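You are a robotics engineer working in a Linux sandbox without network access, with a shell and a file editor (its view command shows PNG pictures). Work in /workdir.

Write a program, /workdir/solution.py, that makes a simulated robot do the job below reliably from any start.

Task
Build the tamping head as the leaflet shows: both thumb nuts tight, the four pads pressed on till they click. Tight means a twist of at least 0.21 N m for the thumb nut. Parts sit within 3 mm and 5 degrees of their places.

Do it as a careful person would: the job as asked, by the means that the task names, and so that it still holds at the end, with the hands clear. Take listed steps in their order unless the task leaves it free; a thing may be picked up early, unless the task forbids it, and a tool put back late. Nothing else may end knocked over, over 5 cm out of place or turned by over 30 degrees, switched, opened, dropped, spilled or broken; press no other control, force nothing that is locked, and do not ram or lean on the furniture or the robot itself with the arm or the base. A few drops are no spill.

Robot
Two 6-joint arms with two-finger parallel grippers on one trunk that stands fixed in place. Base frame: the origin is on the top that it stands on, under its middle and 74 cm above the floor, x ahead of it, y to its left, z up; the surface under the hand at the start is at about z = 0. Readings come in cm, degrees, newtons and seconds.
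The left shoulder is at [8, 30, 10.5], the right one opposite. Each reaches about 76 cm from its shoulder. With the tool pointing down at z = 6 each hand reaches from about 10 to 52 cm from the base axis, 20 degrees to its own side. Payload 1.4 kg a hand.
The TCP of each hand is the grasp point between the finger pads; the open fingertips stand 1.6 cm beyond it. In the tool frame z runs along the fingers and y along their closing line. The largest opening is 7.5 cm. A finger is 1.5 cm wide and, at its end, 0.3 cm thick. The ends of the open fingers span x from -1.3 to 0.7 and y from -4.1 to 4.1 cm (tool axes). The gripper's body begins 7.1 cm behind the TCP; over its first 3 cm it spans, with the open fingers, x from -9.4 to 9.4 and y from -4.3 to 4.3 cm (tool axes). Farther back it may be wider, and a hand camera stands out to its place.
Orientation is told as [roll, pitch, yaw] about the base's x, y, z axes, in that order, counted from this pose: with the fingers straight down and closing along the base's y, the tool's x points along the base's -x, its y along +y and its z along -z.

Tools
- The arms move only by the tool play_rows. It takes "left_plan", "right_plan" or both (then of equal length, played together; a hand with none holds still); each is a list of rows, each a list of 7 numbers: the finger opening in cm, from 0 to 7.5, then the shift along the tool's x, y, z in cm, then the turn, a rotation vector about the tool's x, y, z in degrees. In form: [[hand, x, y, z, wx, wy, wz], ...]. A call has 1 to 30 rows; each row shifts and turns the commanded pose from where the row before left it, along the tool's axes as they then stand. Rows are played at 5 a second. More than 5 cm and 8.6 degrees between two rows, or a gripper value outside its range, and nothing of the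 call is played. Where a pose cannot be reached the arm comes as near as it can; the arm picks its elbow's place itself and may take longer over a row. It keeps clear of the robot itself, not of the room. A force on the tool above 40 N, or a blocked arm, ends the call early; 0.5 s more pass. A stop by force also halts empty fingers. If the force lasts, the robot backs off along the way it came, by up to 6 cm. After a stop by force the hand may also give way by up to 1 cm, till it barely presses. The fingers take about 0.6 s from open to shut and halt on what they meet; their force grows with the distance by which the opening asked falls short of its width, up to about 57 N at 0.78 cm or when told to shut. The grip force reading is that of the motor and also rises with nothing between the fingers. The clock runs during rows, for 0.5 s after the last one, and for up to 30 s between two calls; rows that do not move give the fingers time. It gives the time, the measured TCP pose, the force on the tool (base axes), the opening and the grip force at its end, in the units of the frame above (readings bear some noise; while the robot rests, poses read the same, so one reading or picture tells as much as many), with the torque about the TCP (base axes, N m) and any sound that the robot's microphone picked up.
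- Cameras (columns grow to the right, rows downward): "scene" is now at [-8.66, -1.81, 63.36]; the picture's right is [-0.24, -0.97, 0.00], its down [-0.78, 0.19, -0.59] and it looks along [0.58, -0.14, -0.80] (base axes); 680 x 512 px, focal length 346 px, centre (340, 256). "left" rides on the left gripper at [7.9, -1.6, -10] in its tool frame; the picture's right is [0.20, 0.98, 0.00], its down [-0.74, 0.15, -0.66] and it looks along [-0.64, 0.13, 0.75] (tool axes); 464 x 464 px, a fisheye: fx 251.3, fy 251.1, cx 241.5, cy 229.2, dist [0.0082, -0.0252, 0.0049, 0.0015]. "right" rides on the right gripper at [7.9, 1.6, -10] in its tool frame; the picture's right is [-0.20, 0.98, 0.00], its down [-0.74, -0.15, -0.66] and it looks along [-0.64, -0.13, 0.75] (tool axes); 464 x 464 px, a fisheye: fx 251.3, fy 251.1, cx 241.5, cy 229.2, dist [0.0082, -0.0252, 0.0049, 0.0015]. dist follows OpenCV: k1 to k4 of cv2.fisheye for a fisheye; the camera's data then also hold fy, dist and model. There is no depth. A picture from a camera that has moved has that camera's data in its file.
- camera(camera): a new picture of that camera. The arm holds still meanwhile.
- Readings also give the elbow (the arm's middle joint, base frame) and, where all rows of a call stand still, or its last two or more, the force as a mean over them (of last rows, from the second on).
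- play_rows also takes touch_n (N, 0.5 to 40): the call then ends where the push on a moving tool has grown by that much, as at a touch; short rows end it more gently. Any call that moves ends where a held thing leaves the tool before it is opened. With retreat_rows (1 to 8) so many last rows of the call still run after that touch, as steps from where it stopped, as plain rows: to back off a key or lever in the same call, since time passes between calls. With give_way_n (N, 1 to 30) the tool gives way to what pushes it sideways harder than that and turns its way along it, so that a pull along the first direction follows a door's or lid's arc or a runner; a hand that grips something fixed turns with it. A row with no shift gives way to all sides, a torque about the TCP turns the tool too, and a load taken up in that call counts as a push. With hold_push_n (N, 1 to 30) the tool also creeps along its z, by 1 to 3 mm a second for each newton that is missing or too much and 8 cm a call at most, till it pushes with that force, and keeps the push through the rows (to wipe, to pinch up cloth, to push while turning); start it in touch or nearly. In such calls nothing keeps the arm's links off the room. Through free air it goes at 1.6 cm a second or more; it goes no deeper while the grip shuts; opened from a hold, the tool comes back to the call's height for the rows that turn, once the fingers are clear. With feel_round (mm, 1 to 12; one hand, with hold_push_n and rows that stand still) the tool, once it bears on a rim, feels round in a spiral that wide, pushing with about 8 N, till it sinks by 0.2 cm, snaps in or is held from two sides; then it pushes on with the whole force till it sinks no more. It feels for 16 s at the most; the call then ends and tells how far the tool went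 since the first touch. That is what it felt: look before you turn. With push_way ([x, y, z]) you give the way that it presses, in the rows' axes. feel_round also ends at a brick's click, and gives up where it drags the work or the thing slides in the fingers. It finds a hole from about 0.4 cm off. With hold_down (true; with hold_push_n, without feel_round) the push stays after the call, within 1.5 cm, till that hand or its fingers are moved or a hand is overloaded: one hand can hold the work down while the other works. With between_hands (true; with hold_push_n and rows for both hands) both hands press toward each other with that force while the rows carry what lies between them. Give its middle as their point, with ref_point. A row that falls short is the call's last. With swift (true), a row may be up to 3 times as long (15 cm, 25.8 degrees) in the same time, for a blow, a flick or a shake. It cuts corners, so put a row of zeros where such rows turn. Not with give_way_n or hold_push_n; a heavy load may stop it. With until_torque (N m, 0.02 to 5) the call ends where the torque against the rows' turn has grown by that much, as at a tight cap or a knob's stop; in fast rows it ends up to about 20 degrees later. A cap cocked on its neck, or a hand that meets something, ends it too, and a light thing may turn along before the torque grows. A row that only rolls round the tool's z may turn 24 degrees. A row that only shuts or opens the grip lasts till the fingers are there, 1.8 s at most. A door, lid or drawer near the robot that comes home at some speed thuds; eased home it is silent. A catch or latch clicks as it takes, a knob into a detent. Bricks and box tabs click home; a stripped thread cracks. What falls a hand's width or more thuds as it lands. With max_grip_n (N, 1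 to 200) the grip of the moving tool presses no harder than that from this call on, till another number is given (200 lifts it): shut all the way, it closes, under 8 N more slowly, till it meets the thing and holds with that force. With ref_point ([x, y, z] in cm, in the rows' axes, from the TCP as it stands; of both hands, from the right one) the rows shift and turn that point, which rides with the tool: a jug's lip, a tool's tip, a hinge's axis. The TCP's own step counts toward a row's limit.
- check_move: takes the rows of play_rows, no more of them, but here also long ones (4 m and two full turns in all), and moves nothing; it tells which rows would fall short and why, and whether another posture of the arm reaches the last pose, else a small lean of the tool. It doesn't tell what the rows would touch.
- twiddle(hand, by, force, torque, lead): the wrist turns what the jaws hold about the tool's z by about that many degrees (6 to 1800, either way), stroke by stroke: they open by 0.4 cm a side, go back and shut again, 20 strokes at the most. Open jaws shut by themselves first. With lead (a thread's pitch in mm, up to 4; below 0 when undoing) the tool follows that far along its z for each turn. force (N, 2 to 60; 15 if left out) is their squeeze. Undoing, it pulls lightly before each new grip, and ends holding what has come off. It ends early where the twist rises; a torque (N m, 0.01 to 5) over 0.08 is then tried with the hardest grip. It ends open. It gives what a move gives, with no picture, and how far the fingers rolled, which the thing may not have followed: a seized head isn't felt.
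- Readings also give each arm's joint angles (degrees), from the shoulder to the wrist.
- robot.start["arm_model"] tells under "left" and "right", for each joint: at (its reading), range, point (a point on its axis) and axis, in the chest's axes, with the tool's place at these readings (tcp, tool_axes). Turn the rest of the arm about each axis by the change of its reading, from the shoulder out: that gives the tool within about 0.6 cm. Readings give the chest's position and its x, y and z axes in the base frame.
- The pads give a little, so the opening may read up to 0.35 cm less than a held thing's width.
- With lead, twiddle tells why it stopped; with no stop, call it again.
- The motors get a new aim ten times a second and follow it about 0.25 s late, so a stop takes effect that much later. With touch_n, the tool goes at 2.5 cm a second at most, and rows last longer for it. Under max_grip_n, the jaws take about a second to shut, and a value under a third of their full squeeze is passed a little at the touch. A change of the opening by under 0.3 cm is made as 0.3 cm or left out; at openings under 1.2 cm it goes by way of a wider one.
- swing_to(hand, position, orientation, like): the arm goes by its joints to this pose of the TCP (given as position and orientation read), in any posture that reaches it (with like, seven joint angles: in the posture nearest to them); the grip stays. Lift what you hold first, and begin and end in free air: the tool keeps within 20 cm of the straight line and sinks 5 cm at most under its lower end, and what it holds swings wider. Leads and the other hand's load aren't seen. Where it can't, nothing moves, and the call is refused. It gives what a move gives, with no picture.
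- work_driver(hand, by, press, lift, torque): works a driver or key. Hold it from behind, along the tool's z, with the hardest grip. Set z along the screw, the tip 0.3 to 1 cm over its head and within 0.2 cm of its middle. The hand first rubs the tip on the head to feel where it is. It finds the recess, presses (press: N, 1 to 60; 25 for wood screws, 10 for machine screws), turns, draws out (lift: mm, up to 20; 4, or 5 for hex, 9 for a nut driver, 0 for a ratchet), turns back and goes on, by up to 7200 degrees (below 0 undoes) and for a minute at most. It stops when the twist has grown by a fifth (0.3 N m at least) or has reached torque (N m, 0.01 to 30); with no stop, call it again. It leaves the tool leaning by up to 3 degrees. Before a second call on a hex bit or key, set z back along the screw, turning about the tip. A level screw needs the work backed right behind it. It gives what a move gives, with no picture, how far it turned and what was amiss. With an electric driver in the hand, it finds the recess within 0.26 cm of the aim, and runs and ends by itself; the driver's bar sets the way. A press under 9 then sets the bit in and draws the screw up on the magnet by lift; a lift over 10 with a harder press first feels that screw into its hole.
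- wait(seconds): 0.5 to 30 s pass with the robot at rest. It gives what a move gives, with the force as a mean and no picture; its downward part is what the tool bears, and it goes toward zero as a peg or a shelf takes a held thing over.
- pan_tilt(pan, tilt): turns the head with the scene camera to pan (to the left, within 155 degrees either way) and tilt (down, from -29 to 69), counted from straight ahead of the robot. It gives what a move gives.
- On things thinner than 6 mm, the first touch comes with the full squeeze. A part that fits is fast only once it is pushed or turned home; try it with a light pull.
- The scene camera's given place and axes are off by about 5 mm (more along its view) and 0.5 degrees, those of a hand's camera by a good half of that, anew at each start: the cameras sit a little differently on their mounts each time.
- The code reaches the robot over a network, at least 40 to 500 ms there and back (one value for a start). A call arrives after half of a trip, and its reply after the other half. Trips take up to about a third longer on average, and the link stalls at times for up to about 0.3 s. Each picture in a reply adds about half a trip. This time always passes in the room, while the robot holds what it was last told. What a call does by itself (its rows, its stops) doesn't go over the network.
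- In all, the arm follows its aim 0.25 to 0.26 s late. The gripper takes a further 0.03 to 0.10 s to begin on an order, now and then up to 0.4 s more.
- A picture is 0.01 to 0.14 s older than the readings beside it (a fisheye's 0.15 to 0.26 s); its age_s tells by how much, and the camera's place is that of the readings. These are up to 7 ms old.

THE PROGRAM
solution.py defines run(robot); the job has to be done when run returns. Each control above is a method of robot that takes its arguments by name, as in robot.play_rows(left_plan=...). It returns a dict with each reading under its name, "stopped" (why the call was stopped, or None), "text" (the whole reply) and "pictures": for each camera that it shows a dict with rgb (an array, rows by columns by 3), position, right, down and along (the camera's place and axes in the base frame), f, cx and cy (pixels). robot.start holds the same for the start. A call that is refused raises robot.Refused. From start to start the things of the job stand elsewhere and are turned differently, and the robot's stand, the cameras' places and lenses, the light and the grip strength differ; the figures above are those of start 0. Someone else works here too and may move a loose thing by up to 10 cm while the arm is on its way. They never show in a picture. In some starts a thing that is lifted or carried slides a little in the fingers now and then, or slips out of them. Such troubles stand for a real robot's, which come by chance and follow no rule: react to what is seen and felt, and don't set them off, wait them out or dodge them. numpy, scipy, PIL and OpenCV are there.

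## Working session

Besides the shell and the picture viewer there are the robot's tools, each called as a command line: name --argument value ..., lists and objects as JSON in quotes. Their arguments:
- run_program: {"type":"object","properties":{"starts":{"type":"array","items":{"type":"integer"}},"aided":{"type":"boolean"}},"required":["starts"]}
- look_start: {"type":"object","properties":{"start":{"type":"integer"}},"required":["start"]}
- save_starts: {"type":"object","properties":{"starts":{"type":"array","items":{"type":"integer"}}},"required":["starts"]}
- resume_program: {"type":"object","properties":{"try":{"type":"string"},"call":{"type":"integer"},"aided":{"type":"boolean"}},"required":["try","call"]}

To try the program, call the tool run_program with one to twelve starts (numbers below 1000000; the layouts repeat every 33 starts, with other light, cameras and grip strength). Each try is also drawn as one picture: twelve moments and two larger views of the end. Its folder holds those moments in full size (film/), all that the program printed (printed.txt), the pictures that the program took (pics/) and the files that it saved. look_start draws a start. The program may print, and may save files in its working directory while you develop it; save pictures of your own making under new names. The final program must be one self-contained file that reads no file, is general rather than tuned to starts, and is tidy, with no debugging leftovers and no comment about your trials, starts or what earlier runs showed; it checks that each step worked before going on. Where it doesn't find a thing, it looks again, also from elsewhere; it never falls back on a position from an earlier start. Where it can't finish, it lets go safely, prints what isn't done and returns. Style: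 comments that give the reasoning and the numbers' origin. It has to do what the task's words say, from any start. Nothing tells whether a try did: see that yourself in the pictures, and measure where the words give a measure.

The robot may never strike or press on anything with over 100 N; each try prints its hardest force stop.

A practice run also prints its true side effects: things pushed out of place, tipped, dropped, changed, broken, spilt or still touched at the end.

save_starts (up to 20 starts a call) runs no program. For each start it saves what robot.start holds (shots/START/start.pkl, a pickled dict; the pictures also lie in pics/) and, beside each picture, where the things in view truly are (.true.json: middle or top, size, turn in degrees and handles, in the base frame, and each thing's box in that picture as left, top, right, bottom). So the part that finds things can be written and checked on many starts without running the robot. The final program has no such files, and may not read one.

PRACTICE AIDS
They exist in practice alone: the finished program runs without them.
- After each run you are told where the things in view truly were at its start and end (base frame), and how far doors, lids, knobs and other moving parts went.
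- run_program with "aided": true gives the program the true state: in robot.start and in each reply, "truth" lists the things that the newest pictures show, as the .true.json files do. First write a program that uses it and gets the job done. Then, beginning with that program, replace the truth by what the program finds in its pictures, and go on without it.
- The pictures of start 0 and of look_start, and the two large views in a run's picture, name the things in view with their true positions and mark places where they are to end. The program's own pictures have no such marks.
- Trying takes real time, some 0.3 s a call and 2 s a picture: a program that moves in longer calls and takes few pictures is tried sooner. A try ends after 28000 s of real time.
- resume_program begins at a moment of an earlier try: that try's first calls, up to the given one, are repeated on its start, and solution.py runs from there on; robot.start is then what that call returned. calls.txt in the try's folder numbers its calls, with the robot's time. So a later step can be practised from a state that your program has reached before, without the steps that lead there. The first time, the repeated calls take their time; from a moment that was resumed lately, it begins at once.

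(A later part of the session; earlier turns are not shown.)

```bash
cd /workdir && cat src/9_job.py src/6_belief.py
```

```text
# ---------------------------------------------------------------------------- the job

# The seats on the manifold, in the leaflet's order.
SEATS = {kind: [shift(x, 0, z) for x in xs] for kind, xs, z in [
    (BARREL, PORTS, DECK), (ROD, PORTS, SPIGOT_TOP), (PLATE, [0], BARREL_TOP), (NUT, STUDS, PLATE_TOP),
    (PAD, PORTS, ROD_TOP - SOCKET)]}
THREAD = 0.125  # cm for each turn (M8)
NUT_START = 0.75  # how high over the plate a nut comes to rest on its stud, unturned
NUT_PINCH = 1.2
NUT_OPENING = 4.5
STROKE_STEP = 8  # degrees
# The twist as read, in N m: 0.21 are asked for, the wrist's friction adds 0.08, and readings scatter by 0.05.
TIGHT = 0.4


class Job(Handling):

    def vacant(self, kind):
        taken = [thing.place[0] for thing in self.fitted if thing.kind is kind]
        return [seat for seat in SEATS[kind] if seat[0, 3] not in taken]

    def fit(self, kind, left):
        """Fits a part of this kind, so that so many of its seats are left."""
        for _ in range(6):
            if len(self.vacant(kind)) <= left:
                mark(self, '%s%d' % (kind.name[-3:], left))  #DBG
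                return
            if self.mislaid or not self.parts(kind):
                self.search(kind)
            self.calibrate_arms()
            arm, part, lean, target = self.plan(kind, self.vacant(kind))
            self.pick(arm, part, lean)
            if isinstance(target, Thing):
                self.attempt = arm, lean, target.place
                self.set_down(arm, target)
            else:
                self.attempt = arm, lean, carry(arm.manifold, target[:3, 3])
                self.join(arm, target)
        raise Trouble(f'a {kind.name} does not get within reach of its place')

    def join(self, arm, seat):
        kind, misses, arm.clicked = arm.held.kind, [], False
        for _ in range(4):
            goal = self.enter(arm, self.bring(arm, seat), misses)
            if goal is None:
                continue
            if kind is NUT or (self.press if kind is PAD else self.sink)(arm, goal):
                break
            self.rise(arm, ENTRY[kind] + HOVER - self.height(arm, goal))
        else:
            raise Trouble(f'a {kind.name} does not go home')
        part = Thing(kind, shift(z=NUT_START * (kind is NUT)) @ seat)
        self.let_go(arm)
        self.fitted.append(part)
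        self.confirm(arm, part)

    def confirm(self, arm, part):
        """Checks that a fitted part is on its seat, from here or else from farther off."""
        if self.inspect(arm, part):
            return
        around = carry(arm.manifold, part.place + part.kind.top * Z) + 7 * circle(4)
        for joints in lookouts(arm, around, self.obstacles(arm), 3, (14, 24)):
            self.travel(arm, joints)
            if self.inspect(arm, part):
                return
        self.fitted.remove(part)
        self.mislaid = True
        raise Trouble(f'a {part.kind.name} has not stayed in its place')

    def inspect(self, arm, part):
        """Whether a fitted part is seen in its place; against the bright manifold it may seem 0.5 cm off."""
        view = arm.look()
        seen = self.sight_work(arm, view)
        frame = (arm.manifold if seen is None else seen) @ part.frame
        view.blockers = arm.in_the_way() + self.work_solids(arm, part)
        fit = view.find(frame, part.kind.outline, deviations(0.2, 0.2, 0.3, 2, 2, 1))
        print('  inspect', seen is not None, to_step(inv(frame) @ fit.frame), '%.2f %d' % (fit.share, fit.count))  #DBG
        return fit.good(0.45, 12) and length(fit.frame[:3, 3] - frame[:3, 3]) < 0.75

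    def press(self, arm, goal):
        """Presses the held pad down ever harder. Tells whether it clicked."""
        for force in (6, 12, 18, 24, 28, 32):
            if arm.clicked:
                break
            command = arm.bearing(carry(arm.tool, arm.held.place), -force * Z)
            arm.steady(list(np.linspace(arm.command, command, 4)[1:]), free=False)
            print('  press', force, to_step(inv(goal) @ arm.tool @ arm.held.frame), arm.reply[arm.side + '_contact_force'])  #DBG
        return arm.clicked

    # ---- the nuts

    def stroke(self, nut):
        """An arm and its tool poses, in the nut's frame, for the longest clockwise stroke. The wrist's
        last axis passes beside the fingers, so the whole arm has to circle the stud."""
        leans = np.arange(-10, 41, 10)
        heights = NUT_PINCH + np.maximum(leans, 0) / 80  # a leaning finger's front corner dips towards the plate
        pinches = pose(turns(Y, -leans) @ DOWN, np.outer(heights, Z)) @ shift(0, 0, -PINCH[2])
        tools = pose(turns(Z, -np.arange(0, 720, STROKE_STEP))) @ pinches[:, None]
        best = (0,)
        for arm in self.ready_arms():
            frame = arm.manifold @ shift(nut.place[0], 0, PLATE_TOP)
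            costs = effort(arm, frame @ tools, NUT_START + 1.6, NUT_OPENING, self.fixtures(arm, nut))
            costs += self.wariness(arm, carry(arm.manifold, nut.place))[np.searchsorted(LEANS, leans), None]
            joints = arm.linkage.solve(frame @ tools)
            for lean, cost, row, postures in zip(leans, costs, tools, joints):
                smooth = np.isfinite(cost[:-1] + cost[1:]) & (np.nan_to_num(abs(np.diff(postures, axis=0))).max(1) < 20)
                for first in range(360 // STROKE_STEP):
                    count = np.argmin(np.r_[smooth[first:first + 27], False])
                    if count > 2:
                        merit = count / (1 + abs(lean) / 80 + cost[first:first + count + 1].mean() / 20)
                        best = max(best, (merit, arm, lean, row[first:first + count + 1]), key=lambda entry: entry[0])
        if not best[0]:
            raise Trouble('no arm can turn a thumb nut')
        print('stroke', best[1].side, best[2], STROKE_STEP * (len(best[3]) - 1), '%.1f' % best[0])  #DBG
        _, arm, lean, tools = best
        self.attempt = arm, np.searchsorted(LEANS, lean), carry(arm.manifold, nut.place)
        return arm, tools

    def reach_nut(self, nut, way):
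        """Brings open fingers over a nut. Returns the arm and the tool poses of its stroke."""
        arm, tools = self.stroke(nut)
        tools = tools[::way]
        hover = arm.linkage.solve(shift(z=1.6) @ arm.manifold @ nut.frame @ tools[0])
        self.make_room(arm, hover)
        arm.opening = NUT_OPENING
        self.travel(arm, hover)
        arm.anchor()
        if not self.inspect(arm, nut):
            raise Trouble('a thumb nut is not to be seen on its stud')
        arm.settle(arm.manifold @ nut.frame @ tools[0], PINCH, 0.8, 0.2)
        return arm, tools

    def grip_nut(self, arm, nut, tools, force):
        """Centres the fingers on a nut and shuts them. Returns the postures of the stroke."""
        tools = arm.manifold @ nut.frame @ tools
        pinch = carry(tools[0], PINCH)
        if length((carry(arm.tool, PINCH) - pinch)[:2]) > 0.25:
            arm.settle(tools[0], PINCH, 0, 0.15)
        for _ in range(2):
            if abs(carry(arm.tool, PINCH)[2] - pinch[2]) > 0.22:
                arm.lower(PINCH, pinch[2])
        e = to_step(inv(tools[0]) @ arm.tool)[:3]  #DBG
        arm.set_opening(0, max_grip_n=force)
        print('  grip', force, e, arm.gap, self.robot.n)  #DBG
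        if not NUT.fills(arm.gap):
            raise Trouble('the fingers did not close on a thumb nut')
        return arm.linkage.solve(tools)

    def release_nut(self, arm, nut, tools, path):
        """Opens the fingers and takes them back to the start of the stroke. Returns how far they had got."""
        if not NUT.fills(arm.gap):
            raise Trouble('the fingers slipped off a thumb nut')
        steps = np.argmin(length(path - arm.joints))
        print('    turned', steps * STROKE_STEP, to_step(inv(arm.linkage.place(path[steps])) @ arm.tool)[:3], arm.reply[arm.side + '_wrist_torque'][2], arm.reply['stopped'])  #DBG
        arm.relax()
        arm.set_opening(NUT_OPENING)
        arm.follow(arm.linkage.solve(arm.manifold @ nut.frame @ tools[steps::-1]))
        return steps * STROKE_STEP

    def holds_twist(self, arm, nut, tools):
        """Turns the gripped nut on in small steps, each by what the wrist's twist still lacks.
        Tells whether the nut stands a tight twist twice running."""
        angle, twist, stiff = 0, 0, 0
        for _ in range(14):
            angle += np.clip((TIGHT + 0.06 - twist) / STIFFNESS[5], 0, 2.2)
            if angle > STROKE_STEP * (len(tools) - 1):
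                break
            arm.play(arm.lead([arm.linkage.solve(arm.manifold @ nut.frame @ pose((0, 0, -angle)) @ tools[0])]) * 3)
            twist = arm.reply[arm.side + '_wrist_torque'][2]
            print('    twist %.1f' % angle, twist, '%.1f' % to_step(inv(arm.manifold @ nut.frame) @ arm.tool @ inv(tools[0]))[5])  #DBG
            stiff = stiff + 1 if twist > TIGHT else 0
            if stiff == 2:
                return True
        return False

    def screw(self, nut, gap=None):
        """Turns a nut till it is tight, or, counting the turns, till there is a gap between it and the
        plate. Returns the angle that it went."""
        goal = -np.inf if gap is None else PLATE_TOP + gap
        way = 1 if goal < nut.place[2] else -1
        arm, tools = self.reach_nut(nut, way)
        total, stops, tight = 0, 0, False
        while total < 9 * 360 and stops < 6:
            steps = int(min((nut.place[2] - goal) * way / THREAD * 360 / STROKE_STEP, len(tools) - 1))
            if tight or steps < 2:
                self.rise(arm, 2.0)
                self.inspect(arm, nut), self.inspect(arm, next(thing for thing in self.fitted if thing.kind is PLATE))  #DBG
                return total
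            # On the way down the grip would slip before the thread could strip.
            path = self.grip_nut(arm, nut, tools[:steps + 1], 35 if way > 0 else 50)
            free = arm.play(arm.lead(path[1:]), **({'until_torque': 0.25} if way > 0 else {}))
            angle = self.release_nut(arm, nut, tools, path)
            stops += not free or angle == 0
            if way > 0 and not free:
                path = self.grip_nut(arm, nut, tools, 45)
                tight = self.holds_twist(arm, nut, tools)
                angle += self.release_nut(arm, nut, tools, path)
            total += angle
            nut.frame[2, 3] = PLATE_TOP if tight else max(nut.place[2] - way * THREAD * angle / 360, PLATE_TOP)
        raise Trouble('a thumb nut does not get tight')

    def fasten(self):
        """The studs stand outside the barrels, so a nut that is run home alone levers the plate's other
        end up, 7.6 times as far. So the second nut finds its stop against the first, which is still
        loose, and is eased off; then they are tightened in turn, till one no longer gives."""
        first, second = (thing for thing in self.fitted if thing.kind is NUT)
        for nut, gap in (first, 0.25), (second, None), (second, 0.08), (first, None):
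            self.persist(self.screw, nut, gap)
        for nut in second, first, second, first:
            if self.persist(self.screw, nut) < 45:
                mark(self, 'tight')  #DBG
                return
        raise Trouble('the thumb nuts keep coming loose')

    # ---- the whole

    def recover(self):
        """Gets the hands clear and empty after a step has failed."""
        if self.attempt:
            self.setbacks.append(self.attempt)
        self.attempt = None
        for arm in self.arms:
            if arm.held and not arm.held.kind.fills(arm.gap):
                arm.held, self.mislaid = None, True
            if not arm.held and arm.opening == 0:
                arm.relax()
                arm.set_opening(min(arm.gap + 1.5, WIDE_OPEN))
            for _ in range(4):
                centres, radii = arm.balls(arm.joints, arm.gap, arm.held)
                if clearance((centres, radii), self.loose_solids() + self.work_solids(arm)) < 1.2:
                    self.rise(arm, 1.5)
            if arm.held:
                spots = self.spots(arm.held.kind, 25)
                costs = [effort(arm, spot.frame @ spins(spot.kind) @ inv(arm.held.frame), LIFT, narrow(spot.kind),
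                                self.fixtures(arm), guided=False).min() for spot in spots]
                self.set_down(arm, spots[np.argmin(costs)])

    def persist(self, step, *arguments):
        """Does a step; when it fails, puts things right and takes it up again."""
        for number in itertools.count():
            try:
                if number:
                    self.recover()
                result, self.attempt = step(*arguments), None
                return result
            except Trouble as trouble:
                print('TROUBLE', trouble, self.robot.n, traceback.format_exc().split('\n')[-5].strip()[-40:])  #DBG
                mark(self, 'trouble%d' % self.robot.n)  #DBG
                if number == 7:
                    raise
                print(f'Trying again, as {trouble}.')

    def calibrate_arms(self):
        if not self.ready_arms():
            for arm in self.arms:
                self.calibrate(arm)
        if not self.ready_arms():
            self.find_manifold()
            raise Trouble("the hands' cameras do not make out the manifold")

    def get_ready(self):
        for arm in self.arms:
            arm.anchor()
        self.survey()
        for arm in self.arms:
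            if not arm.calibrated:
                self.calibrate(arm)
        mark(self, 'ready')  #DBG

    def fit_all(self, kind):
        for left in reversed(range(len(SEATS[kind]))):
            self.persist(self.fit, kind, left)

    def withdraw(self):
        """Puts down what is still in a hand and gets both hands clear."""
        self.recover()
        for arm in self.arms:
            self.park(arm)


def run(robot):
    job = Job(robot)
    steps = [('looking the bench over', job.persist, job.get_ready),
             ('fitting the barrels', job.fit_all, BARREL),
             ('fitting the piston rods', job.fit_all, ROD),
             ('fitting the guide plate', job.fit_all, PLATE),
             ('starting the thumb nuts', job.fit_all, NUT),
             ('tightening the thumb nuts', job.fasten),
             ('pressing the pads on', job.fit_all, PAD)]
    for number, (_, step, *arguments) in enumerate(steps):
        try:
            step(*arguments)
        except Trouble as trouble:
            print(f"Giving up, as {trouble}. Not done: {', '.join(name for name, *_ in steps[number:])}.")
            break
    else:
        print('The tamping head is built.')
    try:
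        job.persist(job.withdraw)
    except Trouble as trouble:
        print(f'The hands could not be withdrawn, as {trouble}.')
    mark(job, 'end')  #DBG


# ---------------------------------------------------------------------------- calibration

def finger_outline(side, opening):
    """The fingers' edges as the hand's camera sees them against the mat, on the tool's plane x = 0.4."""
    near = [(3.17, -2.91), (3.48, 0.16), (3.71, 1.35), (3.95, 1.7), (4.08, 1.52), (4.45, -0.56), (4.55, -1.07),
            (5.32, -2.92)]
    far = [(-5.37, -2.71), (-4.66, -1.0), (-4.16, 1.77), (-3.87, 1.57), (-3.69, 1.27), (-3.18, 0.17), (-2.63, -1.91),
           (-2.42, -2.81)]
    edges = []
    for corners in near, far:
        points = np.c_[np.full(8, 0.4), corners]
        points[:, 1] -= np.sign(points[:, 1]) * (WIDE_OPEN - opening) / 2
        edges += [straight(a, b, np.cross(X, unit(b - a)), DARK, 0.2) for a, b in zip(points, points[1:])]
    mirror = (1, 1, 1) if side == 'right' else (1, -1, 1)
    return np.vstack(edges) * np.r_[mirror * 3, 1, 1, 1]


# What the arm's model leaves unexplained from one posture to the next, as a step of the camera.
UNEXPLAINED = deviations(0.05, 0.05, 0.05, 0.12, 0.12, 0.12)


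class SeeingArm(Arm):
    """An arm that learns its errors, and where the manifold stands for it, with a Kalman filter."""

    def __init__(self, robot, side):
        self.state = np.zeros(6 + len(ARM_SPREAD))  # a step of the manifold, then the arm's errors
        self.spread = deviations(*[1e-3] * 6, *ARM_SPREAD)
        self.manifold = None
        self.calibrated = False
        super().__init__(robot, side, self.state[6:])

    def look(self):
        view = View(self.robot.camera(camera=self.side)['pictures'][self.side])
        view.frame = self.tool @ self.mount
        view.blockers = self.in_the_way()
        return view

    def in_the_way(self):
        return [solid.at(self.tool) for solid in finger_solids(self.gap) + [PALM]]

    def loosen(self, distance, angle):
        """The manifold may have slid on the mat by about so much."""
        self.spread[:6, :6] += deviations(distance, distance, 0, 0, 0, angle)

    def rates(self, frame, in_hand=False):
        """How a thing seems to step, in its own frame, with each unknown of the arm."""
        errors = np.eye(len(ARM_SPREAD)) * 1e-3
        joints = self.joints + self.error(self.reading, errors) * (not in_hand)
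        footings = np.array([self.footing(self.errors + error * (not in_hand)) for error in errors])
        mounts = self.mount @ np.array([to_pose(error[12:18]) for error in errors])
        cameras = footings @ self.stated.place(joints) @ mounts
        return np.c_[np.zeros((6, 6)), to_step(inv(frame) @ self.tool @ self.mount @ inv(cameras) @ frame).T / 1e-3]

    def doubt(self, frame, rates, in_hand=False):
        """The covariance of where a thing seems to be."""
        camera = inv(frame) @ self.tool @ self.mount
        lever = to_step(camera @ np.array([to_pose(step) for step in np.eye(6) * 1e-3]) @ inv(camera)).T / 1e-3
        return rates @ self.spread @ rates.T + lever @ UNEXPLAINED @ lever.T * (0.1 if in_hand else 1)

    def learn(self, expected, fit, rates, doubt):
        gain = self.spread @ rates.T @ np.linalg.inv(doubt)
        self.state += gain @ to_step(inv(expected) @ fit.frame)
        self.spread -= gain @ (doubt - fit.covariance) @ gain.T
        self.spread = (self.spread + self.spread.T) / 2
        self.manifold = self.manifold @ to_pose(self.state[:6])
        self.state[:6] = 0
        self.linkage = self.stated.moved(self.footing(self.errors))

    def sight_fingers(self, view):
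        """The open fingers in the picture tell how the camera sits on the hand."""
        tool, blockers, view.blockers = self.tool, view.blockers, []
        rates = self.rates(tool, True)
        doubt = self.doubt(tool, rates, True) + deviations(0.04, 0.03, 0.04, 0.3, 0.3, 0.3)
        fit = view.find(tool, lambda eye: finger_outline(self.side, self.gap), doubt)
        view.blockers = blockers
        if fit.good(0.6):
            self.learn(tool, fit, rates, doubt)
            view.frame = self.tool @ self.mount
        return fit.good(0.6)

    def sight_manifold(self, view, outline):
        """Learns from the manifold in the picture. Returns its pose as seen from this posture, or None."""
        rates = self.rates(self.manifold)
        rates[:, :6] = np.eye(6)
        spread = self.spread.copy()
        for distance, angle, share in (0.02, 0.04, 0.5), (0.7, 2, 0.55):  # it may have been nudged
            self.loosen(distance, angle)
            doubt = self.doubt(self.manifold, rates)
            fit = view.find(self.manifold, outline, doubt)
            if fit.good(share, 35):
                break
        else:
            self.spread = spread
            return None
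        seen = inv(view.frame) @ fit.frame
        self.learn(self.manifold, fit, rates, doubt)
        view.frame = self.tool @ self.mount
        return view.frame @ seen

    def sight(self, view, frame, outline, spread, in_hand=False):
        """Fits a thing that lies within spread of frame."""
        return view.find(frame, outline, spread + self.doubt(frame, self.rates(frame, in_hand), in_hand))
```

```bash
cd /workdir && cat src/5_arm.py; cat t2.py; cat tail.py
```

```text
# ---------------------------------------------------------------------------- moving an arm

# As measured on the joints, in degrees: how far friction lets each trail its command, how that
# grows with each N m of load, how far each N m makes it sag, and how far its link trails the
# motor through play in the gears.
BAND = np.array([0.3, 0.28, 0.3, 0.55, 0.55, 0.45])
BAND_GROWTH = 0.12
SAG = np.array([0, 0.035, 0.02, 0.55, 1.0, 0])
SLACK = np.array([0.17, 0.06, 0.03, 0.03, 0.09, 0.06])
STIFFNESS = np.radians([80, 80, 80, 10, 10, 10])  # N m for each degree of lag
USUAL_LOADS = np.array([0, 7, 4.5, 0, 0, 0])
WIDE_OPEN = 7.5

# What is unknown of an arm, with its spread: each joint's offset (degrees), its change with the
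# joint's load (degrees for each N m), the step from the camera's stated mount to its true one,
# and the shift and tilt of the arm as a whole.
ARM_SPREAD = ([0.6, 0.7, 0.7, 2.6, 1.8, 2.8] + [0.01, 0.15, 0.25, 0.35, 0.4, 0.01]
              + [0.25, 0.25, 0.4, 0.35, 0.35, 0.35] + [0.15, 0.15, 0.2, 0.3, 0.4])


class Arm:
    """Joint angles are true ones, as far as known, unless they are called reading or command.
    Those two go with the stated linkage."""

    def __init__(self, robot, side, errors):
        self.robot, self.side, self.errors = robot, side, errors
        self.stated = self.linkage = Linkage(robot.start, side)
        self.opening, self.held, self.command, self.clicked = WIDE_OPEN, None, None, False
        self.habit = np.zeros((2, 6))  # what this arm adds to the middle and to the width of each band
        self.read(robot.start)
        self.stated_mount = inv(self.stated.place(self.reading)) @ View(robot.start['pictures'][side]).frame

    def read(self, reply):
        self.reply = reply
        turn = Rotation.from_euler('xyz', reply[self.side + '_orientation'], degrees=True).as_matrix() @ DOWN
        told = np.array(reply[self.side + '_joint angles'])[self.linkage.moving]
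        # The pose is read to finer steps than the joint angles.
        finer = self.stated.solve(pose(turn, reply[self.side + '_position']))
        self.reading = finer if abs(finer - told).max() < 1 else told
        self.gap = reply[self.side + '_finger_gap']
        self.clicked |= any(sound in str(reply.get('heard')) for sound in ('snap', 'click'))
        if self.command is None or 'commanded pose is now the measured' in reply['text']:
            self.command = self.reading

    def footing(self, errors):
        """How the arm as a whole is moved from the stated one. At the start the TCP is read in its true
        place, so this takes back the shift that the joints' offsets cause there."""
        tcp = self.stated.tool[:3, 3]
        offset = np.radians(errors[:6]) @ self.stated.levers(self.stated.rest, tcp)
        return shift(*tcp - offset) @ to_pose(np.r_[errors[18:], 0]) @ shift(*-tcp)

    def burden(self, joints):
        """The torque of the held part on each joint; the motors do not know of it."""
        if self.held is None:
            return np.zeros(6)
        middle = self.linkage.place(joints) @ self.held.frame @ np.r_[self.held.kind.balls[:, :3].mean(0), 1]
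        return -self.linkage.levers(joints, middle[..., :3])[..., 2] * self.held.kind.weight / 100

    def error(self, joints, errors=None):
        errors = self.errors if errors is None else errors
        return errors[..., :6] + errors[..., 6:12] * (self.linkage.loads(joints) + self.burden(joints) - USUAL_LOADS)

    @property
    def pull(self):
        """For each joint, the way it was last pulled, from -1 to 1."""
        return np.clip((self.command - self.reading) / 0.15, -1, 1)

    @property
    def joints(self):
        return self.reading + self.error(self.reading) - SLACK * self.pull

    @property
    def tool(self):
        return self.linkage.place(self.joints)

    @property
    def mount(self):
        return self.stated_mount @ to_pose(self.errors[12:18])

    def trail(self, joints, way):
        """How far each joint trails its command while it turns that way. For way 0 it is the middle
        of the band in which friction holds the joint."""
        loads, burden = self.linkage.loads(joints), self.burden(joints)
        width = BAND + BAND_GROWTH * abs(loads + burden) + self.habit[1]
        return way * width - SAG * loads - burden / STIFFNESS + self.habit[0]

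    def balls(self, joints, opening, held=None, stated=False):
        """Arm, hand and load as balls: centres for each posture, and radii."""
        linkage = self.stated if stated else self.linkage
        hand = hand_balls(opening, self.mount[:3, 3])
        if held is not None:
            hand = np.vstack([hand, np.c_[carry(held.frame, held.kind.balls[:, :3]), held.kind.balls[:, 3]]])
        centres, radii = arm_balls(linkage, joints)
        return np.concatenate([carry(linkage.place(joints), hand[:, :3]), centres], -2), np.r_[hand[:, 3], radii]

    def anchor(self):
        """Rows count from the commanded pose, which no reading tells and which drifts; a swing sets it."""
        command = np.clip(self.reading + self.trail(self.reading, 0), *self.linkage.limits)
        tool = self.stated.place(command)
        orientation = Rotation.from_matrix(tool[:3, :3] @ DOWN).as_euler('xyz', degrees=True)
        try:
            reply = self.robot.swing_to(hand=self.side, position=tool[:3, 3].tolist(), orientation=orientation.tolist())
        except self.robot.Refused:
            return
        self.command = command
        self.read(reply)

    def play(self, commands, **options):
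        """Plays joint commands, one a row or split where that is too long. Tells whether all were played."""
        path = [self.command]
        for command in commands:
            ends = np.array([path[-1], np.clip(command, *self.linkage.limits)])
            for count in itertools.count(1):
                tools = self.linkage.place(np.linspace(*ends, count + 1))
                steps = to_step(inv(tools[:-1]) @ tools[1:])
                if length(steps[:, :3]).max() < 4 and length(steps[:, 3:]).max() < 8.3:
                    break
            path.extend(np.linspace(*ends, count + 1)[1:])
        tools = self.linkage.place(np.array(path))
        rows = np.c_[np.full(len(path) - 1, self.opening), to_step(inv(tools[:-1]) @ tools[1:])]
        for first in range(0, len(rows), 30):
            try:
                reply = self.robot.play_rows(**{self.side + '_plan': rows[first:first + 30].tolist()}, **options)
            except self.robot.Refused as refusal:
                raise Trouble(f'a move was refused ({refusal})') from refusal
            self.command = path[min(first + 30, len(rows))]
            self.read(reply)
            if reply['stopped'] or 'out of reach' in reply['text']:
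                self.anchor()  # a stop leaves the command some degrees off what is read
                return False
        return True

    def lead(self, path):
        """Commands that lead each joint by what it trails. A joint that need not move is left be."""
        at, command, commands = self.joints, self.command, []
        way = np.zeros(6)
        for goal in path:
            moves = (abs(goal - at) > 0.12) | ((goal - at) * way > 0)
            way, at = np.where(moves, np.sign(goal - at), way), np.where(moves, goal, at)
            reading = goal - self.error(goal - self.errors[:6]) + way * SLACK
            command = np.where(moves, reading + self.trail(reading, way), command)
            commands.append(command)
        return commands

    def steady(self, commands, free=True, **options):
        """Plays commands and lets the arm come to rest. The robot takes up a small change of the
        command only along with a larger one, so the shoulder's is stirred within its friction.
        A free move, one that touches nothing, shows how far the joints trail."""
        before, last = self.reading, commands[-1]
        recent = last - [self.command, *commands][max(len(commands) - 3, 0)]
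        down = recent[1] > 0 if abs(recent[1]) > 1 else last[1] > (before + self.trail(before, 0))[1]
        if len(commands) > 3 and recent[1]:
            down = recent[1] > 0
        stirred = last - SHOULDER * (0.6 if down else -0.6)
        done = self.play([*commands, stirred, last, stirred, last], **options)
        if done and free:
            way = np.sign(recent) * ((self.reading - before) * np.sign(recent) > 0.15) * (abs(recent) > 0.05)
            surprise = np.clip(self.command - self.reading - self.trail(self.reading, way), -0.5, 0.5)
            self.habit = np.clip(self.habit + 0.25 * surprise * (abs(way), way), [[-0.6], [-0.2]], 0.6)
        return done

    def follow(self, path, **options):
        return self.steady(self.lead(path), **options)

    def line(self, goal, pace, start=None):
        """Postures along the straight line to a tool pose, pace cm (or twice as many degrees) apart."""
        start = self.tool if start is None else start
        step = to_step(inv(start) @ goal)
        count = int(max(length(step[:3]), length(step[3:]) / 2) / pace) + 1
        path = self.linkage.solve(np.array([start @ to_pose(step * (i + 1) / count) for i in range(count)]))
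        if self.linkage.leeway(path - self.errors[:6]).min() < 0.5:
            raise Trouble('a straight move is out of reach')
        return path

    def glide(self, goal, pace=1.0, **options):
        return self.follow(self.line(goal, pace), **options)

    def landing(self, goal, point, joints, span):
        """The turns of the shoulder and the wrist that take a point of the tool from where a posture
        has it to where the goal pose has it. With a span, the tool's yaw is brought right too."""
        tool = self.linkage.place(joints)
        spot = carry(tool, point)
        rates = np.radians(np.c_[self.linkage.levers(joints, spot), self.linkage.hinges(joints)[1][:, 2]]).T
        miss = np.r_[carry(goal, point) - spot, np.radians(to_step(goal @ inv(tool))[5])]
        free = [1, 3, 4, 5] if span else [1, 3, 4]
        change = np.zeros(6)
        change[free] = np.linalg.solve(rates[:len(free), free], miss[:len(free)])
        aside = rates[:, 3:] @ change[3:] * (1, 1, 1, span)
        return change, length(aside)

    def settle(self, goal, point, height, within=0.05, span=0.0):
        """Stops a height above a tool pose, so that lowering by the shoulder alone, with the other
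        joints held by their friction, lands a point of the tool within so much of its place.
        The heavy joints move in jerks, so the wrist makes up for their small errors."""
        posture = self.linkage.solve(goal)
        if self.linkage.leeway(posture - self.errors[:6]) < 1:
            raise Trouble('a place is out of reach')
        hover = self.linkage.swung_up(posture, carry(goal, point), height)
        if abs(hover - self.joints).max() > 2.5 and not self.glide(self.linkage.place(hover), 0.7):
            raise Trouble('the way to a place is barred')
        for _ in range(8):
            off = posture - self.joints
            coarse = np.where(abs(off) > (0.35, np.inf, 1.2, np.inf, np.inf, np.inf if span else 1.5), off, 0)
            change, miss = self.landing(goal, point, self.joints + SHOULDER * off + coarse, span)
            sink = change[1] + hover[1] - self.joints[1]  # what the shoulder lacks of the hovering height
            change = coarse + np.where(abs(change) > 0.05, change, 0)
            change[1] = sink if abs(sink) > 0.55 else 0
            if miss < within and not change[:3].any():
                return True
            self.steady([self.nudged(change)] * 2)
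        return False

    def nudged(self, change):
        """The command for a small change of the joints; it errs on the short side. Pitch joints that
        are to stay get the middle of their bands, where a jolt does not shift them."""
        way = np.sign(change)
        lag = np.maximum((self.command - self.reading) * way, self.trail(self.reading, 0.85 * way) * way)
        rest = np.where(PITCH, self.reading + self.trail(self.reading, 0), self.command)
        return np.where(way, self.reading + change + way * lag + SLACK * (way - self.pull), rest)

    def lower(self, point, z, **options):
        """Lowers (or raises) a point of the tool to a height by the shoulder alone."""
        spot = carry(self.tool, point)
        change = self.linkage.swung_up(self.joints, spot, z - spot[2]) - self.joints
        rest = self.nudged(np.zeros(6))
        start = np.where(SHOULDER, self.reading + self.trail(self.reading, np.sign(change)), rest)
        return self.steady([rest, *np.linspace(start, start + change, 2 + int(abs(z - spot[2]) / 0.3))], **options)

    def pressing(self):
        """By how many degrees the shoulder lags on its way down, beyond what friction explains."""
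        return (self.command - self.reading - self.trail(self.reading, 1))[1]

    def relax(self):
        """Takes the push off the joints without moving them."""
        self.play([self.reading + self.trail(self.reading, 0)] * 2)

    def set_opening(self, opening, **options):
        self.opening = opening
        self.play([self.nudged(np.zeros(6))] * (6 if opening == 0 else 2), **options)

    def bearing(self, point, force):
        """The command that makes the tool, as it stands, bear with a force on a point."""
        lag = self.linkage.levers(self.joints, point) @ force / 100 / STIFFNESS
        return self.reading + lag + self.trail(self.reading, np.clip(lag / 0.5, -1, 1))
from dev import *
UNGREEN = np.array([1, -1, 0]) / 14
GREY = LIGHT + UNGREEN
def stripe(radius, low, high, colour, eye):
    edges = [near(ring(radius, z, colour,count=24), eye-unit(eye*(1,1,0))*length(eye[:2])*.5) for z in (low, high)]
    edges[0][:, 6:9], edges[1][:, 6:9] = -Z, Z
    return np.vstack(edges)
def new_outline(eye):
    slope = np.degrees(np.arctan2(eye[2] - 1.8, length(eye[:2]) - 2.1))
    edges = [far(ring(2.1,2.5,GREY),eye),near(ring(2.1,1.18,GREY),eye)]
    if slope > 15: edges.append(flanks(2.1,1.18,2.5,GREY,eye))
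    if slope < 40:
        edges += [stripe(2.1, z, z + 0.27, -1.5*LIGHT, eye) for z in (1.42, 1.92)]
    else: edges.append(near(ring(2.1, 2.48, LIGHT), eye))
    if slope < 25:
        hub = np.vstack([near(ring(1.15,0,2*UNGREEN,count=20),eye),flanks(1.15, 0, 1.1, 2*UNGREEN, eye,spacing=.15)])
        edges.append(hub[~Solid(drum(2.1,1.18,2.5)).hides(eye,hub[:,:3],0.0)])
    return np.vstack(edges)
def prior(held,across,along,turn):
    closing = np.outer(*[held[1, :3]] * 2); lever = np.eye(6)
    lever[:3, 3:] = np.radians(np.cross(np.eye(3), carry(inv(held), PINCH)))
    spread = np.zeros((6, 6))
    spread[:3, :3] = 0.04 ** 2 * closing + across ** 2 * (np.eye(3) - closing) + along**2*np.outer(Z,Z)
    spread[3:, 3:] = turn ** 2 * closing + 0.4 ** 2 * (np.eye(3) - closing)
    return lever @ spread @ lever.T
if __name__=='__main__':
  ims=[];E=[]
  for s in (14,5,3,17,22):
    L=load('038_start%d'%s); V=L['views']; taken=None; touched=False; txt=open('runs/038_start%d/log.txt'%s).read()
    import re; dips=[int(m[1]) for m in re.finditer(r'  dip .* (\d+)\n',txt)]
    for i,r in enumerate(V):
        if not r['held'] or r['held'][0]!='pad': taken=None; continue
        if taken is None: taken=r['held'][1]; n0=r['n']
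        ks=[k for k,f in enumerate(r['fits']) if f['name']=='pad_outline' and length(f['expected'][:3,3]-(r['tool']@r['held'][1])[:3,3])<.01]
        if not ks or any(n0<d<r['n'] for d in dips): continue
        f=r['fits'][ks[0]]; v=asview(r,ks[0]); exp=r['tool']@taken
        base=f['spread']-prior(r['held'][1],.2,0,2.)
        g=v.find(exp,new_outline,base+prior(taken,.1,.3,1.)); g2=v.find(exp,new_outline,base+prior(taken,.6,0,8.))
        T=L['truth'][r['n']]; pads=sorted([t for t in T if 'pad' in t['name']],key=lambda t:length(t['centre']-carry(exp,1.25*Z)))
        if not pads: continue
        p=pads[0]; tl=lambda F:np.degrees(np.arccos(F[2,2])); e=carry(inv(exp),v.eye); sl=np.degrees(np.arctan2(e[2] - 1.8, length(e[:2]) - 2.1))
        fm=[f for f in r['fits'] if f['name']=='outline']; rods=[t for t in T if 'rod' in t['name']]; out=''
        if fm and rods and fm[-1]['share']>.5:
            rod=min(rods,key=lambda t:length(np.array(t['centre'][:2])-p['centre'][:2])); rs=carry(fm[-1]['frame'],np.array([[x,0,6.85] for x in PORTS])); rr=rs[np.argmin(length((rs-rod['centre'])[:,:2]))]
            tr=np.array(p['centre'])-rod['centre']; er=[carry(F,1.25*Z)-rr-tr for F in (exp,g.frame,g2.frame,r['fits'][ks[-1]]['frame'])]; E.append(er); out='taken %s new %s old %s'%(er[0],er[1],er[3])
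            if len(E)%2: ims.append(crop(v,[(g.frame,new_outline)],200))
        if out: print(s,r['n'],'sl %.0f'%sl,'tilt true %d taken %.1f new %.1f loose %.1f'%(p['tilt'],tl(exp),tl(g.frame),tl(g2.frame)),'sh %.2f %.2f'%(g.share,g2.share),out)
  print(np.sqrt((np.array(E)**2).mean(0)),np.mean(E,0))
  sheet(ims[:35],7)


# ======== development harness
import pickle, time, traceback
np.set_printoptions(precision=2, suppress=True, linewidth=170)
LOG = dict(calls=[], views=[], marks={})
KINDS = {k.name: k for k in CUES}
_print = print; _log = open('log.txt', 'w')
def print(*a): _print(*a, file=_log, flush=True)
class Rec:
    def __init__(s, robot): s._r = robot; s.n = 0; s.start = robot.start; s.Refused = robot.Refused
    def __getattr__(s, k):
        f = getattr(s._r, k)
        def g(**kw):
            try: r = f(**kw)
            except s.Refused as e: s.n += 1; print('  #%d %s REFUSED' % (s.n, k), str(e)[:200]); raise
            s.n += 1
            if s.n > 1500: raise RuntimeError('too many calls')
            if r.get('heard'): print('  #%d heard' % s.n, r['heard'])
            if k == 'camera' and 'truth' in r: LOG.setdefault('truth', {})[s.n] = r['truth']
            LOG['calls'].append((s.n, k, kw, {a: b for a, b in r.items() if a not in ('pictures', 'truth')}))
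            if k == 'camera': s.pic = r['pictures'][kw['camera']]
            if k == 'camera' and kw['camera'] == 'scene': LOG.setdefault('scenes', []).append((s.n, s.pic))
            odd = [l for l in r['text'].split('\n') if l and l.split(':')[0] not in r and 'allow a turn' not in l]
            if odd and k != 'camera': print('  #%d %s' % (s.n, k), ' | '.join(odd)[:420])
            return r
        return g
_look = SeeingArm.look
def look(self, *a, **k):
    v = _look(self, *a, **k)
    v.rec = dict(n=self.robot.n, side=self.side, pic=self.robot.pic, tool=self.tool, mount=self.mount, gap=self.gap, fits=[],
                 manifold=self.manifold, held=self.held and (self.held.kind.name, self.held.frame))
    LOG['views'].append(v.rec); return v
SeeingArm.look = look
_find = View.find
def find(self, expected, outline, spread):
    f = _find(self, expected, outline, spread)
    if hasattr(self, 'rec'):
        e = self.visible(f.frame, outline); p, n = self.drawn(f.frame, e)
        ok = np.zeros(0, bool)
        if len(e):
            q, st = self.edges_near(p, n, e[:, 9:], 2); ok = (st > 1) & (abs(((q - p) * n).sum(1)) < 1)
        self.rec['fits'].append(dict(name=outline.__name__, camera=self.frame, expected=expected, spread=spread, frame=f.frame, cov=f.covariance, share=f.share, count=f.count, px=p, ok=ok,
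                                     blockers=[(b.corners, b.planes) for b in self.blockers]))
    return f
View.find = find
def th(t): return t and (t.kind.name, t.frame.copy(), t.doubt)
def mark(job, name):
    LOG['marks'][name] = dict(n=job.robot.n, start=job.robot.start, stood=list(job.stood), loose=[th(t) for t in job.loose], fitted=[th(t) for t in job.fitted], furniture=[th(t) for t in job.furniture],
        arms=[dict(state=a.state.copy(), spread=a.spread.copy(), manifold=a.manifold, calibrated=a.calibrated, opening=a.opening, command=a.command, reading=a.reading, gap=a.gap, habit=a.habit, held=th(a.held)) for a in job.arms])
    print('MARK', name, 'call', job.robot.n)
def restore(robot, folder, name):
    m = pickle.load(open('/workdir/runs/%s/log.pkl' % folder, 'rb'))['marks'][name]
    robot.resumed = robot.start; robot.start = m['start']; robot.n = m['n']; job = Job(robot); T = lambda t: t and Thing(KINDS[t[0]], *t[1:])
    job.loose, job.fitted, job.furniture = [T(t) for t in m['loose']], [T(t) for t in m['fitted']], [T(t) for t in m['furniture'] if isinstance(t, tuple)]
    for a, d in zip(job.arms, m['arms']):
        a.state[:] = d.pop('state'); d['held'] = T(d['held']); a.__dict__.update(d); a.linkage = a.stated.moved(a.footing(a.errors)); a.reply = robot.resumed
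    job.stood = m['stood']
    return job
main = run
def run(robot):
    robot = Rec(robot); t = time.time()
    end = 'ok'
    try: main(robot)
    except Exception as e: print(traceback.format_exc()[-1500:]); end = repr(e)[:100]
    _print(end, 'last', list(LOG['marks'])[-2:], 'troubles', sum(k.startswith('trou') for k in LOG['marks']), 'real %.0f' % (time.time() - t))
    pickle.dump(LOG, open('log.pkl', 'wb'))

def start_number(robot, among):
    for s in among:
        st = pickle.load(open('/workdir/shots/%d/start.pkl' % s, 'rb'))
        a, b = (cv2.resize(np.asarray(x['pictures']['scene']['rgb'], np.float32), (68, 51), interpolation=cv2.INTER_AREA) for x in (st, robot.start))
        if abs(a - b).mean() < 2: return s
```

```bash
cd /workdir && cat dev.py | head -60; for s in 5 14; do echo == $s; awk '/MARK nut0/{f=1} f' runs/038_start$s/log.txt | grep -v "grip 35\|inspect\|allow" | awk '/MARK tight|MARK end/{print; exit} {print}' | cut -c1-130 | awk 'NR>10' | head -75; done
```

```text
import glob,pickle,json,time
for _f in sorted(glob.glob('/workdir/src/[0-9]*.py')): exec(compile(open(_f).read(),_f,'exec'))
from PIL import Image
np.set_printoptions(precision=2,suppress=True,linewidth=170)
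def save(a,f): Image.fromarray(np.clip(a,0,255).astype(np.uint8)).save(f)
def crop(v,items,size=300,span=None,dots=True):
    """items: list of (frame,outline); zoomed crop with the samples drawn"""
    D=[(v.visible(f,o),*v.drawn(f,v.visible(f,o))) for f,o in items];P=np.vstack([d[1] for d in D])
    if not len(P): return np.zeros((size,size,3),np.uint8)
    c=(P.min(0)+P.max(0))/2;span=span or (P.max(0)-P.min(0)).max()*1.25+8;k=size/span
    A=np.array([[k,0,size/2-k*c[0]],[0,k,size/2-k*c[1]]]);im=np.clip(cv2.warpAffine(v.image,A,(size,size),flags=cv2.INTER_CUBIC),0,255).astype(np.uint8)
    for e,p,n in D:
        if not len(e) or not dots: continue
        f,st=v.edges_near(p,n,e[:,9:],2);ok=(st>1)&(abs(((f-p)*n).sum(1))<1)
        for q,o in zip(p,ok): cv2.circle(im,tuple(np.int32((q@A[:,:2].T+A[:,2])*16)),16,(0,255,0) if o else (255,0,0),-1,cv2.LINE_AA,4)
    return im
def sheet(ims,cols,f='v/a.png'):
    ims=list(ims)+[ims[0]*0]*(-len(ims)%cols);save(np.vstack([np.hstack(ims[i:i+cols]) for i in range(0,len(ims),cols)]),f)
KN={'cylinder barrel':BARREL,'piston rod':ROD,'tamping pad':PAD,'thumb nut':NUT,'guide plate':PLATE,'air manifold':MANIFOLD}

def truth(s):
    T={}
    for c in('scene','left','right'):
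        for t in json.load(open(f'/workdir/shots/{s}/pics/000_{c}.true.json'))['things']:
            if t['name'] in KN: T[tuple(t['centre'])]=Thing(KN[t['name']],pose((0,0,t['yaw']),(*t['centre'][:2],0)))
    return list(T.values())
def load(run):
    return pickle.load(open(glob.glob(f'/workdir/runs/{run}/log.pkl')[0] if '_' in run else glob.glob(f'/workdir/runs/{run}*/log.pkl')[0],'rb'))
def asview(r,k=-1):
    v=View(r['pic']);f=r['fits'][k] if r['fits'] else None
    v.frame=f['camera'] if f else r['tool']@r['mount']
    if f: v.blockers=[Solid(*b) for b in f['blockers']]
    return v
def show(r,ks=None,size=300,span=None,dots=True):
    """a recorded view with its recorded fits; ks: which fits to zoom on (None: whole picture)"""
    im=View(r['pic']).image;F=r['fits'] if ks is None else [r['fits'][k] for k in ks]
    P=np.vstack([f['px'] for f in F]+[np.zeros((0,2))])
    if ks is None or not len(P): c=np.array([232,232.]);span=464
    else: c=(P.min(0)+P.max(0))/2;span=span or (P.max(0)-P.min(0)).max()*1.3+10
    k=size/span;A=np.array([[k,0,size/2-k*c[0]],[0,k,size/2-k*c[1]]]);im=np.clip(cv2.warpAffine(im,A,(size,size),flags=cv2.INTER_CUBIC),0,255).astype(np.uint8)
    for f in F if dots else []:
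        for q,o in zip(f['px'],f['ok']): cv2.circle(im,tuple(np.int32((q@A[:,:2].T+A[:,2])*16)),14,(0,255,0) if o else (255,0,0),-1,cv2.LINE_AA,4)
    cv2.putText(im,str(r['n']),(2,12),0,.4,(255,255,0));return im
def lags(L,start=None):
    """per play_rows call: side, n, commands (all rows), reading before, reading after, reply"""
    start=start or list(L['marks'].values())[0]['start'];out=[];K={h:Linkage(start,h) for h in('left','right')};C={};Q={}
    rd=lambda r,h:pose(Rotation.from_euler('xyz',r[h+'_orientation'],degrees=True).as_matrix()@DOWN,r[h+'_position'])
    for n,k,kw,r in L['calls']:
        if k=='swing_to': h=kw['hand'];C[h]=pose(Rotation.from_euler('xyz',kw['orientation'],degrees=True).as_matrix()@DOWN,kw['position']);Q[h]=K[h].solve(rd(r,h))
        if k=='play_rows':
            h='left' if 'left_plan' in kw else 'right';cs=[]
            if h not in C: continue
            for row in kw[h+'_plan']: C[h]=C[h]@to_pose(np.array(row[1:]));cs.append(C[h])
            q=K[h].solve(rd(r,h));out.append(dict(h=h,n=n,c=K[h].solve(np.array(cs)),q0=Q[h],q=q,r=r,K=K[h]));Q[h]=q
            if 'now the measured' in r['text']: C[h]=rd(r,h)
    return out
def plot(x,y,c=None,ylim=None,title='',size=(230,260),xlim=None):
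    W,H=size;im=np.full((H,W,3),255,np.uint8);x=np.asarray(x,float);y=np.asarray(y,float);xl=xlim or (x.min(),x.max()+1e-6);yl=ylim or (y.min(),y.max()+1e-6)
    fx=lambda a:int(8+(a-xl[0])/(xl[1]-xl[0])*(W-16));fy=lambda a:int(H-14-(a-yl[0])/(yl[1]-yl[0])*(H-28))
    for g in np.arange(np.ceil(yl[0]*2),yl[1]*2+.01)/2 if yl[1]-yl[0]<6 else np.linspace(*yl,5): cv2.line(im,(0,fy(g)),(W,fy(g)),(150,)*3 if g==0 else (225,)*3)
== 5
    turned 88 [-0.25 -0.12  0.32] 0.06 None
stroke right 0 216 21.7
    turned 216 [0.25 0.02 0.05] 0.07 None
    turned 216 [ 0.07  0.05 -0.04] 0.07 None
    turned 216 [0.07 0.05 0.07] 0.07 None
    turned 216 [-0.    0.02  0.03] 0.1 None
    turned 216 [0.02 0.04 0.01] 0.06 None
    turned 216 [ 0.03  0.03 -0.03] 0.07 None
    turned 216 [0.03 0.04 0.05] 0.09 None
    turned 216 [ 0.21  0.04 -0.16] 0.06 None
    turned 216 [ 0.1   0.03 -0.05] 0.07 None
    turned 216 [ 0.05  0.03 -0.12] 0.1 None
    turned 128 [-0.01  0.1  -0.2 ] 0.02 None
  grip 45 [ 0.11 -0.08 -0.02] 2.86 504
    twist 2.2 0.21 -1.2
    twist 3.6 0.24 -2.2
    twist 4.9 0.27 -3.7
    twist 6.0 0.27 -4.6
    twist 7.1 0.2 -5.4
    twist 8.6 0.27 -7.4
    twist 9.6 0.24 -8.4
    twist 10.9 0.26 -9.8
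    twist 12.1 0.23 -10.8
    twist 13.4 0.19 -12.3
    twist 14.9 0.13 -14.1
    twist 16.8 0.2 -16.0
    twist 18.3 0.23 -17.0
    twist 19.6 0.25 -18.3
    turned 16 [-0.07 -0.03 -0.04] 0.25 None
    turned 8 [ 0.08 -0.04 -0.02] 0.11 None
  grip 45 [ 0.07  0.03 -0.07] 2.86 528
    twist 2.2 0.32 -0.7
    twist 3.0 0.28 -1.6
    twist 4.0 0.26 -2.4
    twist 5.2 0.29 -3.8
    twist 6.2 0.31 -4.7
    twist 7.0 0.31 -5.4
    twist 7.9 0.36 -6.3
    twist 8.4 0.31 -7.0
    twist 9.3 0.3 -7.6
    twist 10.2 0.34 -8.6
    twist 10.9 0.32 -9.2
    twist 11.7 0.32 -9.9
    twist 12.5 0.35 -10.7
    twist 13.1 0.32 -11.2
    turned 8 [ 0.06 -0.03 -0.05] 0.32 None
    turned 0 [ 0.11 -0.04  0.03] 0.03 None
  grip 45 [ 0.03 -0.05 -0.05] 2.81 552
    twist 2.2 0.31 -0.9
    twist 3.1 0.3 -1.6
    twist 4.0 0.37 -2.2
    twist 4.5 0.3 -2.8
    twist 5.4 0.37 -3.7
    twist 5.9 0.26 -4.3
    twist 7.1 0.36 -5.1
    twist 7.6 0.39 -5.9
    twist 8.0 0.35 -6.4
    twist 8.7 0.29 -6.8
    twist 9.6 0.36 -7.7
    twist 10.2 0.37 -8.4
    twist 10.7 0.36 -8.7
    twist 11.3 0.43 -9.3
    turned 8 [ 0.03 -0.01 -0.04] 0.43 None
    turned 8 [-0.22 -0.03  0.08] 0.03 None
  grip 45 [ 0.1   0.   -0.07] 2.83 576
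    twist 2.2 0.21 -1.0
    twist 3.6 0.2 -2.3
    twist 5.1 0.13 -4.4
    twist 7.0 0.21 -6.0
    twist 8.4 0.21 -7.3
    twist 9.9 0.28 -8.2
    twist 10.9 0.34 -9.1
    twist 11.6 0.35 -9.7
    twist 12.2 0.41 -10.1
    twist 12.5 0.33 -10.5
== 14
    turned 160 [-0.11 -0.05  0.05] 0.05 None
    turned 160 [ 0.01 -0.07 -0.04] 0.08 None
    turned 160 [ 0.01 -0.07 -0.07] 0.07 None
    turned 160 [-0.03 -0.11 -0.01] 0.08 None
    turned 160 [-0.09 -0.08 -0.14] 0.04 None
    turned 160 [-0.08 -0.07  0.12] 0.08 None
    turned 160 [-0.07 -0.11  0.3 ] 0.09 None
    turned 160 [-0.03 -0.14  0.24] 0.07 None
    turned 160 [-0.12 -0.13 -0.01] 0.12 None
    turned 160 [-0.09 -0.09 -0.07] 0.1 None
    turned 160 [-0.08 -0.06 -0.34] 0.08 None
    turned 160 [-0.1  -0.11 -0.06] 0.08 None
    turned 160 [-0.07 -0.09  0.07] 0.07 None
    turned 160 [-0.09 -0.09  0.07] 0.08 None
    turned 40 [ 0.08 -0.06  0.08] 0.01 None
  grip 45 [-0.09  0.05  0.22] 2.8 617
    twist 2.2 0.21 -0.7
    twist 3.6 0.27 -2.0
    twist 4.7 0.24 -3.1
    twist 6.0 0.32 -4.3
    twist 6.8 0.31 -5.1
    twist 7.6 0.26 -6.0
    twist 8.8 0.25 -7.2
    twist 10.0 0.29 -8.3
    twist 11.0 0.23 -9.2
    twist 12.3 0.33 -10.3
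    twist 13.0 0.29 -11.3
    twist 14.0 0.34 -12.2
    twist 14.7 0.32 -12.9
    twist 15.5 0.35 -13.8
    turned 16 [-0.08 -0.06  0.19] 0.35 None
    turned 8 [-0.21 -0.03 -0.05] 0.01 None
  grip 45 [-0.04 -0.08 -0.09] 2.85 641
    twist 2.2 0.29 -0.5
    twist 3.2 0.34 -1.5
    twist 3.9 0.27 -2.1
    twist 5.0 0.34 -3.2
    twist 5.6 0.35 -3.7
    twist 6.3 0.29 -4.3
    twist 7.2 0.28 -5.5
    twist 8.3 0.29 -6.8
    twist 9.2 0.33 -7.5
    twist 10.0 0.29 -8.5
    twist 11.0 0.25 -9.6
    twist 12.2 0.21 -11.1
    twist 13.6 0.15 -12.6
    twist 15.4 0.28 -14.1
    turned 16 [-0.22 -0.05 -0.04] 0.28 None
    turned 8 [-0.17 -0.   -0.02] 0.04 None
  grip 45 [-0.08  0.03 -0.19] 2.85 665
    twist 2.2 0.3 -0.4
    twist 3.1 0.34 -1.3
    twist 3.8 0.34 -2.0
    twist 4.5 0.37 -2.5
    twist 5.0 0.35 -3.1
    twist 5.6 0.35 -3.7
    twist 6.3 0.34 -4.2
    twist 7.0 0.4 -5.0
    twist 7.3 0.3 -5.4
    twist 8.2 0.39 -6.1
    twist 8.6 0.37 -6.6
    twist 9.1 0.37 -7.1
    twist 9.6 0.36 -7.6
    twist 10.2 0.38 -8.1
    turned 8 [-0.01 -0.05 -0.21] 0.38 None
    turned 0 [-0.03 -0.03  0.08] 0.15 None
  grip 45 [ 0.15 -0.08  0.07] 2.85 693
    twist 2.2 0.34 -0.3
    twist 2.9 0.37 -0.9
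    twist 3.4 0.36 -1.4
    twist 4.0 0.37 -2.0
    twist 4.5 0.36 -2.6
    twist 5.1 0.35 -3.2
    twist 5.7 0.33 -3.6
    twist 6.4 0.37 -4.1
```

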